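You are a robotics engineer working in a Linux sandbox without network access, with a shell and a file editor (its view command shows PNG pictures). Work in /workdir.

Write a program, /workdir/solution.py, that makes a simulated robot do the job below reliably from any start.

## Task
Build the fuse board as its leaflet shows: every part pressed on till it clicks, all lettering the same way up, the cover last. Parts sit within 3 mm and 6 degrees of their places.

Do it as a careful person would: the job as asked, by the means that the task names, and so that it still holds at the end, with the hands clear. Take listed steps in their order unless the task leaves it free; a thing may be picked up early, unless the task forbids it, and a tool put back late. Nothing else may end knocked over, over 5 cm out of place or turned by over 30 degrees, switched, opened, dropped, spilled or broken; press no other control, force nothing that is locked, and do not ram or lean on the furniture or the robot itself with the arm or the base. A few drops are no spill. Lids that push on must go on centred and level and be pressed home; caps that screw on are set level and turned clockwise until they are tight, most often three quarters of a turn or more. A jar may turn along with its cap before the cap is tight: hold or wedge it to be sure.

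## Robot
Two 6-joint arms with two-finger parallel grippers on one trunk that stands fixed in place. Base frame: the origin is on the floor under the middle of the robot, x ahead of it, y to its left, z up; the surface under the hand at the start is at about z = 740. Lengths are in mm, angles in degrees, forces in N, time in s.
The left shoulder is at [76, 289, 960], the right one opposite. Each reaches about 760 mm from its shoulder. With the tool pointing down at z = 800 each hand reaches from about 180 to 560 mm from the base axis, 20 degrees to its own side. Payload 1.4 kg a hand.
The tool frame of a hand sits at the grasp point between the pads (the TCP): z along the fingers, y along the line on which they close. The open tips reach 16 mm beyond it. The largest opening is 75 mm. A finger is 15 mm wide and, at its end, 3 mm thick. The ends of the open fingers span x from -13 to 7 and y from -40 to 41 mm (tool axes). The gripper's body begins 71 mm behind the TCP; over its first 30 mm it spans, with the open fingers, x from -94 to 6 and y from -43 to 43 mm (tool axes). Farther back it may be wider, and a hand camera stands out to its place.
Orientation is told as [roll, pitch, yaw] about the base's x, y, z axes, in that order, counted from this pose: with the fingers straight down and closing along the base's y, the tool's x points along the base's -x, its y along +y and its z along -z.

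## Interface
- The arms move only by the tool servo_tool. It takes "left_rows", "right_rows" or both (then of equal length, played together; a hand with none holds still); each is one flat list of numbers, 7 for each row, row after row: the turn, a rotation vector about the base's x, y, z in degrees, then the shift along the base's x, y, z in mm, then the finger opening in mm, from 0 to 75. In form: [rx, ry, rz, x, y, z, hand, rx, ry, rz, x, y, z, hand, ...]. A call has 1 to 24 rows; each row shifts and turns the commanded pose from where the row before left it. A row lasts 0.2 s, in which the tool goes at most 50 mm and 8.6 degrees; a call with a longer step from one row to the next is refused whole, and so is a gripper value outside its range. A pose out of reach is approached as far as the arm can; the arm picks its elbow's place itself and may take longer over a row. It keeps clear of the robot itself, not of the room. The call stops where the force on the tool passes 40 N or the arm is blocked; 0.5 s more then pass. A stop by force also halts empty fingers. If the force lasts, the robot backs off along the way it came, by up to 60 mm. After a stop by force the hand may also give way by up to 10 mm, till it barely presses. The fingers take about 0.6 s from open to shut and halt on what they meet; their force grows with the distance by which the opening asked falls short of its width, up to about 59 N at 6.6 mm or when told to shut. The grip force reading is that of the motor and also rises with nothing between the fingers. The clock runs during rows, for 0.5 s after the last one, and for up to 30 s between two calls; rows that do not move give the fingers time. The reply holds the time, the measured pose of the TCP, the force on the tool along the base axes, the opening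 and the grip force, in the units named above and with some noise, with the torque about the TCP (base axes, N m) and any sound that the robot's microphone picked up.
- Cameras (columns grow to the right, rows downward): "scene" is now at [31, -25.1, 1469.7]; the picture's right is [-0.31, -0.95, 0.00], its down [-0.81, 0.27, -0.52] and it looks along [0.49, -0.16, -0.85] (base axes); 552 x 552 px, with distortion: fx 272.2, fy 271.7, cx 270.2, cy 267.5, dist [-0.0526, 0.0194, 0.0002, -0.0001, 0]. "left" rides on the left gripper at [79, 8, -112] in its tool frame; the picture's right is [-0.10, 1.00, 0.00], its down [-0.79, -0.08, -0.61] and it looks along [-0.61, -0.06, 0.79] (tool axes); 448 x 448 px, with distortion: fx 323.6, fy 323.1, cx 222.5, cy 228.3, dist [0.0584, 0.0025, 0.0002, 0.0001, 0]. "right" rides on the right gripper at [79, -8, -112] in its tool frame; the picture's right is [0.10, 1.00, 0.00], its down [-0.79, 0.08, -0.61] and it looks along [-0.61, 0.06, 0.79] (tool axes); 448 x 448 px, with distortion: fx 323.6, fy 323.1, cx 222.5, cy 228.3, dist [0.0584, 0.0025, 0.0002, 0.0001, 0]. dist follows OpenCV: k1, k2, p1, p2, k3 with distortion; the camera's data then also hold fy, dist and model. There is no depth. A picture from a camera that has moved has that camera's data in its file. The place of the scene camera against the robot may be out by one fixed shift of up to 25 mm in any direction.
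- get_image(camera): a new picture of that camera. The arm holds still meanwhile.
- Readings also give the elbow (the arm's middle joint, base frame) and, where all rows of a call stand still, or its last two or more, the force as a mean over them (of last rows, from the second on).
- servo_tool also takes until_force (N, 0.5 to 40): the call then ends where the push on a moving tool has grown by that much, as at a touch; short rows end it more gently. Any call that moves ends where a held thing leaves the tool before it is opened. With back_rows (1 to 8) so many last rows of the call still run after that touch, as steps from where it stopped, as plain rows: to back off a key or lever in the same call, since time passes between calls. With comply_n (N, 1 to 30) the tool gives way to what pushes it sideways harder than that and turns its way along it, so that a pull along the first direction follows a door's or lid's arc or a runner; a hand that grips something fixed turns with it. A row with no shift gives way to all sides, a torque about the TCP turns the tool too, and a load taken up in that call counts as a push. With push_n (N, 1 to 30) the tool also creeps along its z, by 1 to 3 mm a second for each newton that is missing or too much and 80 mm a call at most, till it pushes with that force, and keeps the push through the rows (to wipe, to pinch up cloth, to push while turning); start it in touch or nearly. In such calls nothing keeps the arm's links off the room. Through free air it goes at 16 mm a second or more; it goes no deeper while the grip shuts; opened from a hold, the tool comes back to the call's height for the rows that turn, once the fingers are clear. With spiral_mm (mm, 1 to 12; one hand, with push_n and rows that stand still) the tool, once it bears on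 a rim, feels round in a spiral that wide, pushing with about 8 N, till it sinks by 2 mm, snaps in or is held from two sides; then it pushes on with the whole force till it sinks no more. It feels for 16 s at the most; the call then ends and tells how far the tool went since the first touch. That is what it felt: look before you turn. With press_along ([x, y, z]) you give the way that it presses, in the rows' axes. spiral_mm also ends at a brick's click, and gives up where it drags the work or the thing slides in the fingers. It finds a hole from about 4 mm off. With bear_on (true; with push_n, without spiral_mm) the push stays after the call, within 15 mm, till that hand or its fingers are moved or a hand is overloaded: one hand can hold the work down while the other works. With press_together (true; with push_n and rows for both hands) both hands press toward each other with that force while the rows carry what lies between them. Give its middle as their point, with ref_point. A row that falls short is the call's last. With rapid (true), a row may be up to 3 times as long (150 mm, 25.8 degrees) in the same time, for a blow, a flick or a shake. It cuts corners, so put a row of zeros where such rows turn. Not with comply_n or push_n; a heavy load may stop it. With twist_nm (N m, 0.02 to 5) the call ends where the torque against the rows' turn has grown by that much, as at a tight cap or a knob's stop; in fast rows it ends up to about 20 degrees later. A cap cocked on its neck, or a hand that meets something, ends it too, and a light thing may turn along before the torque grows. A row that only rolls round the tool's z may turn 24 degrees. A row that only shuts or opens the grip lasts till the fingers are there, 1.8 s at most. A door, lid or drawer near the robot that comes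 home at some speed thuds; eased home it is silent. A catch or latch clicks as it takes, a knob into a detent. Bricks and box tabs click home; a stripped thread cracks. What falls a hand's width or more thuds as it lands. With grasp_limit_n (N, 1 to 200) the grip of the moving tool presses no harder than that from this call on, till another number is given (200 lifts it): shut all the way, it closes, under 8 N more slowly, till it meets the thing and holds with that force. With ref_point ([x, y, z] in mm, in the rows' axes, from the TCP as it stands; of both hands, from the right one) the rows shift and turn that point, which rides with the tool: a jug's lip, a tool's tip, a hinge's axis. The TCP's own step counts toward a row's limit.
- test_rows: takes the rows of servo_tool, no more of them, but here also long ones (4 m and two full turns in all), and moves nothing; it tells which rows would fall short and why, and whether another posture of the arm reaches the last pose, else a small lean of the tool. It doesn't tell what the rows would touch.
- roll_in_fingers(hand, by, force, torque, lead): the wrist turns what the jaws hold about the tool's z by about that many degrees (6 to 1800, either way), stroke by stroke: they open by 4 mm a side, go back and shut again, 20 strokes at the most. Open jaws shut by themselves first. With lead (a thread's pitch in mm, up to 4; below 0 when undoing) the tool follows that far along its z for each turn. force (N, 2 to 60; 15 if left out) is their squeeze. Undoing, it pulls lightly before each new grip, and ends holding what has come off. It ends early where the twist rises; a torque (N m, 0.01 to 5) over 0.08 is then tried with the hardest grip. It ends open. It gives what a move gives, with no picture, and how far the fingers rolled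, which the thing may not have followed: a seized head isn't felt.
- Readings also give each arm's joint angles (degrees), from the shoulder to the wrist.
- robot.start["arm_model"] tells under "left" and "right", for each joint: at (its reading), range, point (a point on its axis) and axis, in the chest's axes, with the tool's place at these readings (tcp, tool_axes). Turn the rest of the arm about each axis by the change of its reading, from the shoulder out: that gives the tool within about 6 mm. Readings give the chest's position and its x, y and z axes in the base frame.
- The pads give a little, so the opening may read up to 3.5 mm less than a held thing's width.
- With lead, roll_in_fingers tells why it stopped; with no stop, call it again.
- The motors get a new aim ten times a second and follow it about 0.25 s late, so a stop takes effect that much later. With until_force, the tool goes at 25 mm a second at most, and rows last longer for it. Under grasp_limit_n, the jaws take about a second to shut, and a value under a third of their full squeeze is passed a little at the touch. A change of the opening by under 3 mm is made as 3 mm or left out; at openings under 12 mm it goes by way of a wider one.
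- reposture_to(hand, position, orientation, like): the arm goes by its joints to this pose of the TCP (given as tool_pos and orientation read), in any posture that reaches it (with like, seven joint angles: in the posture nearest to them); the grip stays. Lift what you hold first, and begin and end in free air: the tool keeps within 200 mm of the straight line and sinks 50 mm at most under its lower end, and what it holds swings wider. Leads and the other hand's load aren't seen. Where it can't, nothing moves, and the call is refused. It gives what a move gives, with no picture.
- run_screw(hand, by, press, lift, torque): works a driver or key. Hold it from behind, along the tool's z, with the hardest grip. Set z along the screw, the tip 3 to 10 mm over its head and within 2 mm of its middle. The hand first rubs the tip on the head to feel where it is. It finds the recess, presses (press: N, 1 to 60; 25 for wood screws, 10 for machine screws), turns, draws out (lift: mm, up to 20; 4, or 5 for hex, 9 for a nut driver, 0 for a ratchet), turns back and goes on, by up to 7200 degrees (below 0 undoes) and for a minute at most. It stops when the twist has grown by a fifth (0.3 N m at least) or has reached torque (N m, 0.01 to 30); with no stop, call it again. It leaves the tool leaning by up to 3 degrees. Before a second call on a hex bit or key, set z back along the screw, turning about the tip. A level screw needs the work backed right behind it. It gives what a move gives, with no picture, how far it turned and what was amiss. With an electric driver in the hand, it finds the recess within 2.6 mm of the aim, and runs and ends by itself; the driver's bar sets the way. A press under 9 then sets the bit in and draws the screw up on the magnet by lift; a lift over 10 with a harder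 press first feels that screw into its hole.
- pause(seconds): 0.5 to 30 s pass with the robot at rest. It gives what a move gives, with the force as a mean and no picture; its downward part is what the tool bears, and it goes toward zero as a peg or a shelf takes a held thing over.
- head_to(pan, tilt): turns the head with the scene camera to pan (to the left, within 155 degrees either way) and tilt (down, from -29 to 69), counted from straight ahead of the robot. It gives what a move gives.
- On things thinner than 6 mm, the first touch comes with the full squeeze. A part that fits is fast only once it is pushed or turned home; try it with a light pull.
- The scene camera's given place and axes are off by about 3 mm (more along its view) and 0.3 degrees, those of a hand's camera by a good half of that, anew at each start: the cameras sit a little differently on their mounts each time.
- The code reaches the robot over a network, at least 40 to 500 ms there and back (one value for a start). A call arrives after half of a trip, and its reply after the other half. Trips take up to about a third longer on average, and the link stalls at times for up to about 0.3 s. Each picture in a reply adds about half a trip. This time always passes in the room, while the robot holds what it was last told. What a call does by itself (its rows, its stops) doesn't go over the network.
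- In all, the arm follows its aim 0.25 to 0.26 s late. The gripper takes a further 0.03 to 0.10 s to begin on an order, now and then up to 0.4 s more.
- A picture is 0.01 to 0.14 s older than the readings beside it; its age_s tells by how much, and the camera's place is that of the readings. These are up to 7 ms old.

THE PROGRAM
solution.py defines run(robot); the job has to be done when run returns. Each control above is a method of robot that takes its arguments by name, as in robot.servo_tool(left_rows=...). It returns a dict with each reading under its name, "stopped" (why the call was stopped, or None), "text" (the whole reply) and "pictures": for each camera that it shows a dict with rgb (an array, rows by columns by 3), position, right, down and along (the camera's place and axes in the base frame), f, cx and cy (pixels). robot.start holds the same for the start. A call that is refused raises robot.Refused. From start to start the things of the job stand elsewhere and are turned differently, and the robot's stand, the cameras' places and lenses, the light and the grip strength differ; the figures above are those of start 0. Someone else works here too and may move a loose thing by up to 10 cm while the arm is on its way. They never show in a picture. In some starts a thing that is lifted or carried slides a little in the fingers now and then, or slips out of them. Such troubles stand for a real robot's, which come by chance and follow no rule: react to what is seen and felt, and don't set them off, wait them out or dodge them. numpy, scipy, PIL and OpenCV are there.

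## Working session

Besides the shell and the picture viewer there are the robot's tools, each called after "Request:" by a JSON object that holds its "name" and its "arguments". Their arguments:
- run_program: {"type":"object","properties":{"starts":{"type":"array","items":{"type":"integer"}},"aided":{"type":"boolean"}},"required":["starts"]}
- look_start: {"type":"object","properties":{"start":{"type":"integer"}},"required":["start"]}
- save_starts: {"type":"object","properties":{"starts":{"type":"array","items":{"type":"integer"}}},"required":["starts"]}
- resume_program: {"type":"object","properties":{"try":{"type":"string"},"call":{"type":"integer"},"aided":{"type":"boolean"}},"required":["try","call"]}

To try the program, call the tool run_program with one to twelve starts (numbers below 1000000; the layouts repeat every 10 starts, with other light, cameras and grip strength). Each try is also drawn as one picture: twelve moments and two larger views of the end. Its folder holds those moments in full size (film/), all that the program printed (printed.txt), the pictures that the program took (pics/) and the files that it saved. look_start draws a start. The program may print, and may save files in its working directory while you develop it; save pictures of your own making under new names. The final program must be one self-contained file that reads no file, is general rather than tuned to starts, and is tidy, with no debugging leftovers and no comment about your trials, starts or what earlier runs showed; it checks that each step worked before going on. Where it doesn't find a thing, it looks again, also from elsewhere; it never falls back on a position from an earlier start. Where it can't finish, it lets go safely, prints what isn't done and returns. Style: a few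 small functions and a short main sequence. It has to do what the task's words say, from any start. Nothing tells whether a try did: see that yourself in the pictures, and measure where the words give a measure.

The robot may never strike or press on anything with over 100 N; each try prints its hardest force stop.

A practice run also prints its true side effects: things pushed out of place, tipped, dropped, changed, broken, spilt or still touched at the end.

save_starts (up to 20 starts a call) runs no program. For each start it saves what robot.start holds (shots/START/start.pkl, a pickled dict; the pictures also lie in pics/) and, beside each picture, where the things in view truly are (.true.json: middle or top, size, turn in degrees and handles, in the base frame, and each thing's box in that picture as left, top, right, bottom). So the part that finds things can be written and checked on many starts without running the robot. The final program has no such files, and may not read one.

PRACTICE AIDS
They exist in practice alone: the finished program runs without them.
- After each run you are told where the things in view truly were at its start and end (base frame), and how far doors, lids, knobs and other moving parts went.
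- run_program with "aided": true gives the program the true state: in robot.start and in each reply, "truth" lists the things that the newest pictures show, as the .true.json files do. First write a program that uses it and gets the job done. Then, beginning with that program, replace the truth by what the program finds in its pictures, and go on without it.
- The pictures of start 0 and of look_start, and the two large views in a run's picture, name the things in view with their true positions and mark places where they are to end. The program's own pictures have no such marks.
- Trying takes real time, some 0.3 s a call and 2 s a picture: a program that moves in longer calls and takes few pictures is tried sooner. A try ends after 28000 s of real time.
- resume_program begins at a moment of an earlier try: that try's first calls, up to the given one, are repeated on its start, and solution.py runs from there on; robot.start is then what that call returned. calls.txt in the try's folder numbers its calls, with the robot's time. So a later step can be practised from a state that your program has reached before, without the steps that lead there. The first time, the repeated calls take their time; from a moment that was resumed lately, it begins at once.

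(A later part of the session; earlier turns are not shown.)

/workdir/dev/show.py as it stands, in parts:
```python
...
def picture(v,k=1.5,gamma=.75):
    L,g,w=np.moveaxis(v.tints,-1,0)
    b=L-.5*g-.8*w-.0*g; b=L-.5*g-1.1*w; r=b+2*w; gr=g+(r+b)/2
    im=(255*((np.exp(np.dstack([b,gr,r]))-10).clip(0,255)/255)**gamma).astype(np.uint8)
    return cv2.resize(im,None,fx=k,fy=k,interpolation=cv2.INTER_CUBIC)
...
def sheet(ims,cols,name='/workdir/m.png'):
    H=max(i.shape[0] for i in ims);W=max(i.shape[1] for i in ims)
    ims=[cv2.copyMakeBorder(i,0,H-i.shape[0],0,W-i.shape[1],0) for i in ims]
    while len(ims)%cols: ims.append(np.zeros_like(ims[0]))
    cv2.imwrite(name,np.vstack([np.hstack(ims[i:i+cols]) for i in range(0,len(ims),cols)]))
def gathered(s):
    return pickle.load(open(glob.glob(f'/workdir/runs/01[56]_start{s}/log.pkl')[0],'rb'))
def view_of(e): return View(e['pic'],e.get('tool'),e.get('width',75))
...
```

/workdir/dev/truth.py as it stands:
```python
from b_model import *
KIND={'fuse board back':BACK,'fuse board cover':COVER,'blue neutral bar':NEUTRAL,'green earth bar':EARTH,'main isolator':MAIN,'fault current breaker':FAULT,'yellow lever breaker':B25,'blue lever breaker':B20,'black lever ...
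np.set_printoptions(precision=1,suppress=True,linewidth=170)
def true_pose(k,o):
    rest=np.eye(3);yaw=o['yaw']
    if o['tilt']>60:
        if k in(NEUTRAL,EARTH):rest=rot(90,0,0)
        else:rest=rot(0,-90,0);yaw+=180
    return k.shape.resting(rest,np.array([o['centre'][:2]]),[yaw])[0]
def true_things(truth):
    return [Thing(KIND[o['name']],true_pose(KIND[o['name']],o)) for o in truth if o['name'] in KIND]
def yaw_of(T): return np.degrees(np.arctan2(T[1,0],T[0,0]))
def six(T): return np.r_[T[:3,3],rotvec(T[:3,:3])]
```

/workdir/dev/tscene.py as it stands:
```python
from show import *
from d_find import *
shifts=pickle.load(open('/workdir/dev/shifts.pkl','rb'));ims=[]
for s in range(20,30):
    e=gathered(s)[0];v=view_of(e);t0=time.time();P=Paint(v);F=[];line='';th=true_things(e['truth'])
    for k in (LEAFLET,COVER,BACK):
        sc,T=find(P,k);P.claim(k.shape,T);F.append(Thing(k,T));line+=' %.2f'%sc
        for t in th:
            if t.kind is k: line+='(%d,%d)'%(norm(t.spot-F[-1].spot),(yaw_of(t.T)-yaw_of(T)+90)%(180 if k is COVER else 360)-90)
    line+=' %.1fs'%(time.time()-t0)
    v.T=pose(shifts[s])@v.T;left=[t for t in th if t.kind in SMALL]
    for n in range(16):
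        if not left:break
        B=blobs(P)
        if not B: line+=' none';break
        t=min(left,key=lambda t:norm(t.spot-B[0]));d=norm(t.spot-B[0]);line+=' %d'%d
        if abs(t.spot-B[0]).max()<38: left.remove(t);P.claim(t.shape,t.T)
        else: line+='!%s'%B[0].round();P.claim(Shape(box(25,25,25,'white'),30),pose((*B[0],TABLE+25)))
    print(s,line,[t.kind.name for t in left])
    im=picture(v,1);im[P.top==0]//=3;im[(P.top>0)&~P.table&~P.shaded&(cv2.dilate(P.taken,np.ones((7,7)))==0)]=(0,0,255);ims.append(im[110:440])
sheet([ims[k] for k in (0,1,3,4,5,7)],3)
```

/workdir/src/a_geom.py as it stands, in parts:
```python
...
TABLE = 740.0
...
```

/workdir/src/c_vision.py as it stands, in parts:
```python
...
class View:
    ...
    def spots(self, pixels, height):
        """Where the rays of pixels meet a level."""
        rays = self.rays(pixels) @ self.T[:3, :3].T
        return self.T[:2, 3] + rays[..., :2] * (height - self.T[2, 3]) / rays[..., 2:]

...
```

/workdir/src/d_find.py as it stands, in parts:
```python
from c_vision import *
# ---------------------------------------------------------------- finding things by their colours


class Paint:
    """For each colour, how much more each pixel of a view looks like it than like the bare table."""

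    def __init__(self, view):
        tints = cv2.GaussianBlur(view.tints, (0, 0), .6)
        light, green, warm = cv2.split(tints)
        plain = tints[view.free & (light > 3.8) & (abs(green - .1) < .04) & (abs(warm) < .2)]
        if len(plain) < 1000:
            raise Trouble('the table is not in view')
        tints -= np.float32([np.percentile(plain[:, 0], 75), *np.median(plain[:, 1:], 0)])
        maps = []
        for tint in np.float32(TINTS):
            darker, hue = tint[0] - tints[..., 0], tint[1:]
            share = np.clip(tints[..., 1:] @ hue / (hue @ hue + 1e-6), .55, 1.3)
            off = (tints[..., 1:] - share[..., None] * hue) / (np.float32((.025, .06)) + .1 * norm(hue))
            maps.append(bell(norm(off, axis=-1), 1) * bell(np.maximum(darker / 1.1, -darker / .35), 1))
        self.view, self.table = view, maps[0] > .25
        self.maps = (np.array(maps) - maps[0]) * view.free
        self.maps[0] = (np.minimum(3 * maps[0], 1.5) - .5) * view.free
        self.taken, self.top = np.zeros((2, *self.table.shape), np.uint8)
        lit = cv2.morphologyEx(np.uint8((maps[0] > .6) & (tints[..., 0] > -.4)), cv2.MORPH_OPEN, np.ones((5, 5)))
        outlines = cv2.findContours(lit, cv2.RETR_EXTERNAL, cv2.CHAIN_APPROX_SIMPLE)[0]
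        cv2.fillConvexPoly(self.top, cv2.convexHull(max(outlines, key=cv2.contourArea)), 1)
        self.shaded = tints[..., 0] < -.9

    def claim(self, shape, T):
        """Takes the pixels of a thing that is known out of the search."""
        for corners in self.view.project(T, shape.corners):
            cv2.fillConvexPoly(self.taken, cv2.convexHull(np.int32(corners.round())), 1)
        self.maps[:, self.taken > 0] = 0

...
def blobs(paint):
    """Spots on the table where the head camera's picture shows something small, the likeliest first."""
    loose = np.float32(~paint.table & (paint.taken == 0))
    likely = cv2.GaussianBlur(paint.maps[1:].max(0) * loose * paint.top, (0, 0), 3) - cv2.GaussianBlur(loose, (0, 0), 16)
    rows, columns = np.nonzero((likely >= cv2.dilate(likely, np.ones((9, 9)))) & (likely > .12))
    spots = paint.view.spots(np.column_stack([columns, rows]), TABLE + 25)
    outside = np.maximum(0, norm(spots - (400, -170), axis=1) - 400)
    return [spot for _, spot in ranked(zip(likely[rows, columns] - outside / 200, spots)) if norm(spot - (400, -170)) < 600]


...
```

View /workdir/start0/pics/000_scene.png

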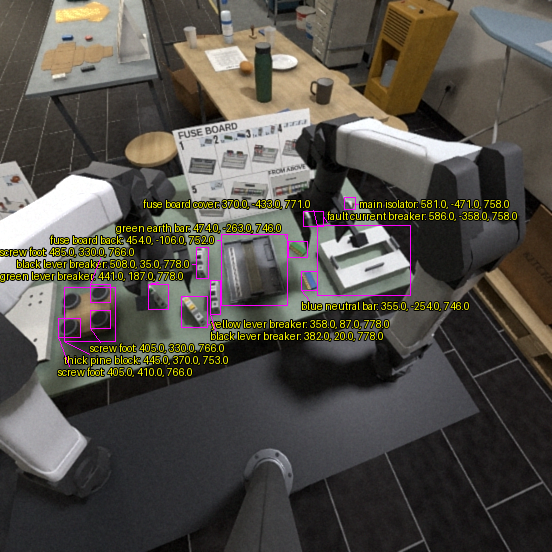

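```bash
cd /workdir/dev; python3 tscene.py; python3 - <<'E'
from show import *
ims=[picture(view_of(gathered(s)[0]),1.3)[120:600] for s in (20,21,24,27)]
sheet(ims,2,'/workdir/m2.png')
E
```

```text
20  0.67 0.70(15,0) 0.87(7,-2) 3.4s 3 13 17 18 20 20 7 9 4 10 []
21  0.67 0.72(15,-1) 0.88(11,-1) 3.4s 20 19 19 20 15 15 18 19 15 829![574. 253.] 863![499. 280.] 879![410. 277.] 291![ 432. -361.] 175![ 719. -423.] 297![ 519. -298.] 236![ 450. -422.] ['main isolator']
22  0.67 0.68(20,-1) 0.89(18,0) 3.4s 2 13 20 18 8 13 7 4 7 5 []
23  0.68 0.72(12,1) 0.87(15,3) 3.3s 12 2 14 6 23 15 16 17 11 11 []
24  0.68 0.70(17,2) 0.87(13,1) 3.3s 3 7 18 19 18 12 20 7 4 11 []
25  0.68 0.67(17,0) 0.88(18,-2) 3.3s 16 14 17 16 31 7 20 10 29 11 []
26  0.67 0.72(8,-1) 0.88(6,0) 3.5s 11 14 10 15 8 19 16 27 7 13 []
27  0.69 0.71(20,2) 0.89(16,1) 3.5s 5 5 9 16 3 24 15 15 13 11 []
28  0.68 0.67(5,-1) 0.89(4,-2) 3.8s 25 18 18 7 17 25 28 22 29 17 []
29  0.70 0.67(23,-2) 0.87(12,1) 3.7s 18 12 5 12 13 17 19 13 13 11 []
```

View /workdir/m2.png

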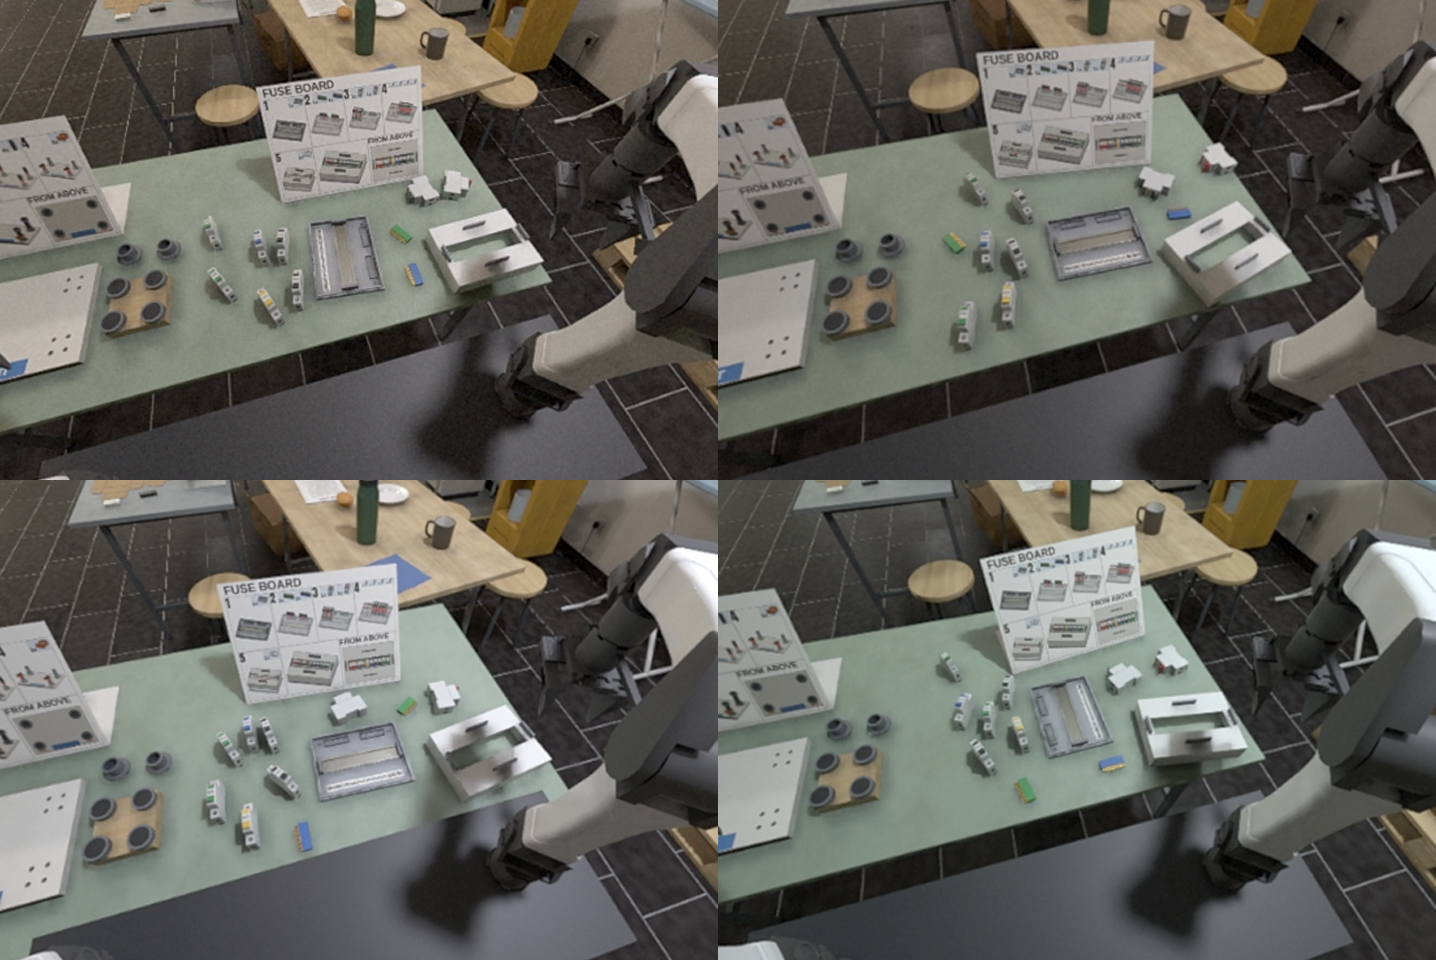

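```bash
cd /workdir; python3 - <<'E'
s=open('src/d_find.py').read()
old=s[s.index("        self.taken, self.top = np.zeros"):s.index("    def claim")]
new='''        self.taken, self.shaded = np.zeros(self.table.shape, np.uint8), tints[..., 0] < -.9
        self.lit = np.uint8((maps[0] > .6) & (tints[..., 0] > -.4))

    def top(self):
        """The pixels within the table's outline."""
        lit = cv2.morphologyEx(self.lit, cv2.MORPH_OPEN, np.ones((5, 5)))
        patches = [c[:, 0] for c in cv2.findContours(lit, cv2.RETR_EXTERNAL, cv2.CHAIN_APPROX_SIMPLE)[0]]
        largest = max(patches, key=cv2.contourArea)
        near = [c for c in patches if cv2.contourArea(c) > 60 and norm(self.view.spots(c, TABLE) - MIDDLE, axis=1).max() < 700]
        return cv2.fillConvexPoly(np.zeros_like(lit), cv2.convexHull(np.vstack([largest, *near])), 1)

'''
s=s.replace(old,new)
s=s.replace("paint.maps[1:].max(0) * loose * paint.top,","paint.maps[1:].max(0) * loose * cv2.dilate(paint.top(), np.ones((9, 9))),")
s=s.replace("(400, -170)","MIDDLE")
s=s.replace("their colours\n\n","their colours\n\nMIDDLE = np.array([400, -170])\n\n")
open('src/d_find.py','w').write(s)
t=open('dev/tscene.py').read().replace('P.top','P.top()')
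open('dev/tscene.py','w').write(t)
E
cd dev; python3 tscene.py
```

```text
20  0.67 0.70(15,0) 0.87(7,-2) 3.5s 3 12 17 18 20 20 7 9 4 10 []
21  0.67 0.72(15,-1) 0.88(11,-1) 3.5s 20 19 19 20 15 15 18 19 15 829![574. 253.] 863![499. 280.] 879![410. 277.] 291![ 432. -361.] 175![ 719. -423.] 297![ 519. -298.] 236![ 450. -422.] ['main isolator']
22  0.67 0.68(20,-1) 0.89(18,0) 3.4s 2 13 20 18 8 13 7 4 7 5 []
23  0.68 0.72(12,1) 0.87(15,3) 3.4s 12 2 14 6 23 15 16 17 11 11 []
24  0.68 0.70(17,2) 0.87(13,1) 3.3s 3 7 18 19 18 12 20 7 4 11 []
25  0.68 0.67(17,0) 0.88(18,-2) 3.4s 16 14 17 16 31 7 20 10 29 11 []
26  0.67 0.72(8,-1) 0.88(6,0) 3.4s 11 14 10 15 8 19 16 27 7 13 []
27  0.69 0.71(20,2) 0.89(16,1) 3.4s 5 5 9 16 3 24 15 15 13 11 []
28  0.68 0.67(5,-1) 0.89(4,-2) 3.5s 25 18 18 7 17 25 28 22 29 17 []
29  0.70 0.67(23,-2) 0.87(12,1) 3.4s 18 12 5 8 12 13 17 19 11 11 []
```

View /workdir/m.png

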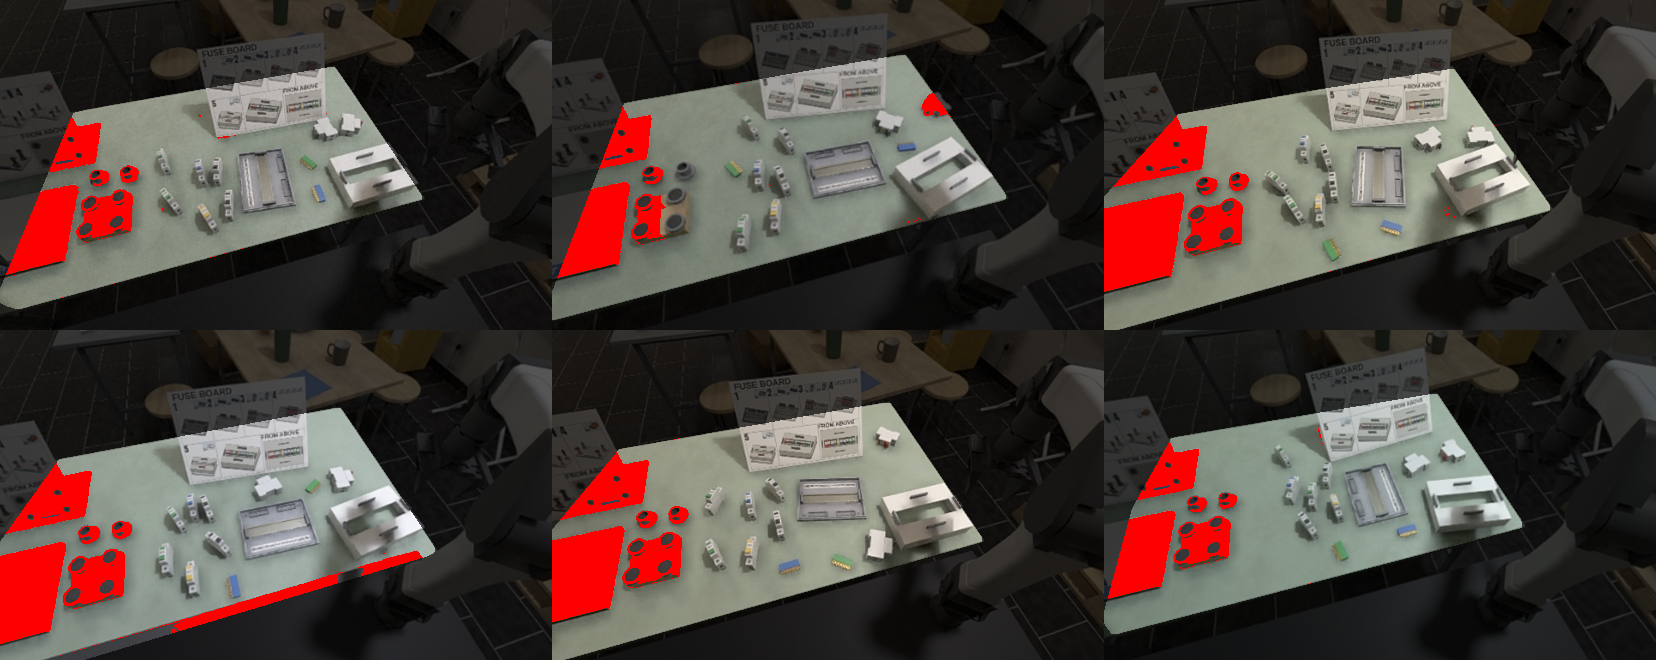

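```bash
cd /workdir; python3 - <<'E'
s=open('src/d_find.py').read()
old=s[s.index("    loose = np.float32("):s.index("    rows, columns = np.nonzero((likely")]
new='''    loose = np.float32(~paint.table & (paint.taken == 0)) * cv2.dilate(paint.top(), np.ones((9, 9)))
    likely = cv2.GaussianBlur(paint.maps[1:].max(0) * loose, (0, 0), 3) - cv2.GaussianBlur(loose, (0, 0), 16)
'''
s=s.replace(old,new)
open('src/d_find.py','w').write(s)
E
cd dev; python3 tscene.py
```

```text
20  0.67 0.70(15,0) 0.87(7,-2) 3.4s 3 10 17 20 20 18 7 9 7 10 []
21  0.67 0.72(15,-1) 0.88(11,-1) 3.4s 20 22 19 20 15 15 18 19 15 829![574. 253.] 425![ 239. -405.] 466![ 239. -319.] 495![ 239. -269.] 404![ 238. -473.] 298![ 333. -607.] 392![ 238. -555.] ['main isolator']
22  0.67 0.68(20,-1) 0.89(18,0) 3.4s 6 13 20 18 8 12 2 7 4 7 []
23  0.68 0.72(12,1) 0.87(15,3) 3.5s 12 10 4 2 23 15 16 17 11 11 []
24  0.68 0.70(17,2) 0.87(13,1) 3.4s 1 7 357![ 169. -474.] 331![ 170. -416.] 319![ 166. -356.] 18 19 18 317![ 164. -305.] 280![ 168. -249.] 228![ 167. -195.] 181![ 167. -145.] 137![165. -96.] 100![165. -51.] 74![164. -10.] 8 ['green earth bar', 'blue breaker', 'black breaker', 'green breaker']
25  0.68 0.67(17,0) 0.88(18,-2) 3.4s 12 16 17 16 30 10 7 20 29 8 []
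26  0.67 0.72(8,-1) 0.88(6,0) 3.5s 11 10 10 18 8 19 16 27 7 10 []
27  0.69 0.71(20,2) 0.89(16,1) 3.5s 5 13 5 9 16 24 15 15 351![ 387. -558.] 13 746![ 446. -563.] 799![ 325. -564.] 11 []
28  0.68 0.67(5,-1) 0.89(4,-2) 3.5s 25 18 15 7 17 11 25 28 22 356![ 321. -559.] 369![ 379. -560.] 17 []
29  0.70 0.67(23,-2) 0.87(12,1) 3.5s 18 12 8 11 5 12 13 17 19 15 []
```

```bash
cd /workdir; python3 - <<'E'
s=open('src/d_find.py').read()
old=s[s.index("    def top(self)"):s.index("    def claim")]
new='''    def top(self):
        """The pixels within the table's outline."""
        lit = np.argwhere(cv2.morphologyEx(self.lit, cv2.MORPH_OPEN, np.ones((5, 5))))[:, ::-1]
        spots = self.view.spots(lit, TABLE)
        near = norm(spots - MIDDLE, axis=1) < 700
        near &= spots[:, 0] > np.percentile(spots[near, 0], 2) - 10
        return cv2.fillConvexPoly(np.zeros_like(self.lit), cv2.convexHull(np.int32(lit[near])), 1)

'''
s=s.replace(old,new)
old=s[s.index("    loose = np.float32("):s.index("    rows, columns = np.nonzero((likely")]
new='''    loose = np.float32(~paint.table & (paint.taken == 0)) * paint.top()
    likely = cv2.GaussianBlur(paint.maps[1:].max(0) * loose, (0, 0), 3) - cv2.GaussianBlur(loose, (0, 0), 16)
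'''
s=s.replace(old,new)
s=s.replace("norm(spots - MIDDLE, axis=1) - 400)","norm(spots - MIDDLE, axis=1) - 400, spots[:, 1] - 200)").replace("np.maximum(0, norm(spots - MIDDLE, axis=1) - 400, spots[:, 1] - 200)","np.maximum(norm(spots - MIDDLE, axis=1) - 480, spots[:, 1] - 200).clip(0)")
open('src/d_find.py','w').write(s)
E
grep -n outside src/d_find.py; cd dev; python3 tscene.py
```

```text
95:    outside = np.maximum(norm(spots - MIDDLE, axis=1) - 480, spots[:, 1] - 200).clip(0)
96:    return [spot for _, spot in ranked(zip(likely[rows, columns] - outside / 200, spots)) if norm(spot - MIDDLE) < 600]
20  0.67 0.70(15,0) 0.87(7,-2) 3.1s 11 14 17 20 20 9 18 7 7 10 []
21  0.67 0.72(15,-1) 0.88(11,-1) 3.1s 12 20 22 19 20 15 15 18 19 15 []
22  0.67 0.68(20,-1) 0.89(18,0) 3.1s 19 6 20 18 8 1 13 7 4 7 []
23  0.68 0.72(12,1) 0.87(15,3) 3.2s 12 7 11 2 23 15 16 17 11 11 []
24  0.68 0.70(17,2) 0.87(13,1) 3.1s 1 7 22 21 18 8 12 20 7 4 []
25  0.68 0.67(17,0) 0.88(18,-2) 3.2s 12 16 16 17 27 10 7 20 29 8 []
26  0.67 0.72(8,-1) 0.88(6,0) 3.2s 8 13 10 22 3 15 19 16 21 10 []
27  0.69 0.71(20,2) 0.89(16,1) 3.2s 5 13 9 5 16 24 15 15 13 11 []
28  0.68 0.67(5,-1) 0.89(4,-2) 3.3s 25 10 18 24 7 17 25 28 22 17 []
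29  0.70 0.67(23,-2) 0.87(12,1) 3.2s 18 14 21 2 5 12 13 17 15 19 []
```

```bash
cd /workdir; df -h . | tail -1; du -sh runs; ls runs/016_start22/pics | head -12; cat runs/016_start22/pics/$(ls runs/016_start22/pics | grep json | sed -n 5p) | head -c 900; echo; head -12 runs/016_start22/calls.txt | cut -c1-200; cat runs/016_start22/printed.txt | head; python3 - <<'E'
import pickle
L=pickle.load(open('runs/016_start22/log.pkl','rb'))
print(L[1]['truth'][:3]); print({k:v for k,v in L[1]['pic'].items() if k!='rgb'})
E
cat runs/014_start4/printed.txt | tail -30 | cut -c1-260
```

```text
/dev/vda        252G  3.3G   78G   4% /
393M	runs
000_left.json
000_left.png
000_right.json
000_right.png
000_scene.json
000_scene.png
007_scene.json
007_scene.png
009_right.json
009_right.png
012_right.json
012_right.png
{"position": [381.6, -439.8, 1065.9], "right": [0.7632, -0.6455, 0.0298], "down": [-0.622, -0.7216, 0.304], "along": [-0.1747, -0.2506, -0.9522], "f": 323.6, "cx": 222.5, "cy": 228.3, "fy": 323.1, "dist": [0.0584, 0.0025, 0.0002, 0.0001, 0], "model": "radial", "age_s": 0.076}
1 0.8 s reposture_to
2 1.5 s reposture_to
3 6.7 s servo_tool
4 9.7 s servo_tool
5 10.8 s head_to
6 10.9 s get_image
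7 15.5 s servo_tool
8 15.6 s get_image
9 20.2 s servo_tool
10 20.3 s get_image
11 23.9 s servo_tool
12 24.0 s get_image
[{'name': 'fuse board back', 'centre': [516.0, -132.0, 752.0], 'size': [218.0, 162.0, 24.0], 'yaw': -90.0, 'tilt': 0, 'foot_top_z': [740.0, 764.0]}, {'name': 'blue neutral bar', 'centre': [307.0, -69.0, 746.0], 'size': [56.0, 12.0, 28.0], 'yaw': -166.0, 'tilt': 90, 'foot_top_z': [740.0, 752.0]}, {'name': 'green earth bar', 'centre': [360.0, -177.0, 746.0], 'size': [56.0, 12.0, 28.0], 'yaw': 74.0, 'tilt': 90, 'foot_top_z': [740.0, 752.0]}]
{'position': array([ 381.6, -439.8, 1065.9]), 'right': array([ 0.7632, -0.6455,  0.0298]), 'down': array([-0.622 , -0.7216,  0.304 ]), 'along': array([-0.1747, -0.2506, -0.9522]), 'f': 323.6, 'cx': 222.5, 'cy': 228.3, 'fy': 323.1, 'dist': array([0.0584, 0.0025, 0.0002, 0.0001, 0.    ]), 'model': 'radial', 'age_s': 0.076}
B 0.58 [ 366.31 -142.67  737.28] [ -1.37  -1.58 -95.99]
B 0.46 [ 366.39 -143.5   736.68] [ -1.61  -1.06 -96.17]
[ 369.3 -140.4  759.9] [ 366.55 -142.9   757.67] [-2.1  0.3  7.7]
34.8 [-2.9  1.4  7.7] 51.4
[-1.8  0.  20.2] [-0.8  0.9 -6.7] [-0.28 -2.49 -1.54  2.08 -0.3  -0.87]
{'name': 'fuse board back', 'centre': [367.0, -138.0, 771.0], 'size': [218.0, 162.0, 24.0], 'yaw': -92.0, 'tilt': 1, 'foot_top_z': [758.0, 784.0]}
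[] [ 357.3 -256.3  950.8] [ 0.01  1.09 -0.9   2.2  -1.38  4.71] [-6.7 -0.8 -2.7]
[0.6  1.08 0.73 0.76 1.21 1.06] [ 0.2 -0.8  0.9] [0.11, -0.08, 0.07] [0.35, -0.86, 2.12]
   torque [-0.18 -0.64 -0.52  0.01  0.09 -0.12] K [17.05 34.17 40.82 -0.98 -4.51  6.41]
[-0.18 -0.33 -1.67 -1.27 -1.04 -0.63] [-1.3  0.9 -3.1] [-0.1, 0.13, -0.07] [-0.26, 0.89, -2.45]
   torque [ 0.21  0.85  0.75  0.13 -0.07  0.11] K [ 68.2  148.26  25.59   5.77  -4.03   9.55]
[ 0.15  1.66 -0.37  1.4   0.97  0.61] [ 1.2 -1.2  1.7] [0.12, -0.06, 0.09] [0.06, -0.8, 1.48]
   torque [-0.13 -0.46 -0.31  0.05  0.06 -0.13] K [ 49.16  15.7  -48.79  -1.96  -3.29  12.51]
```

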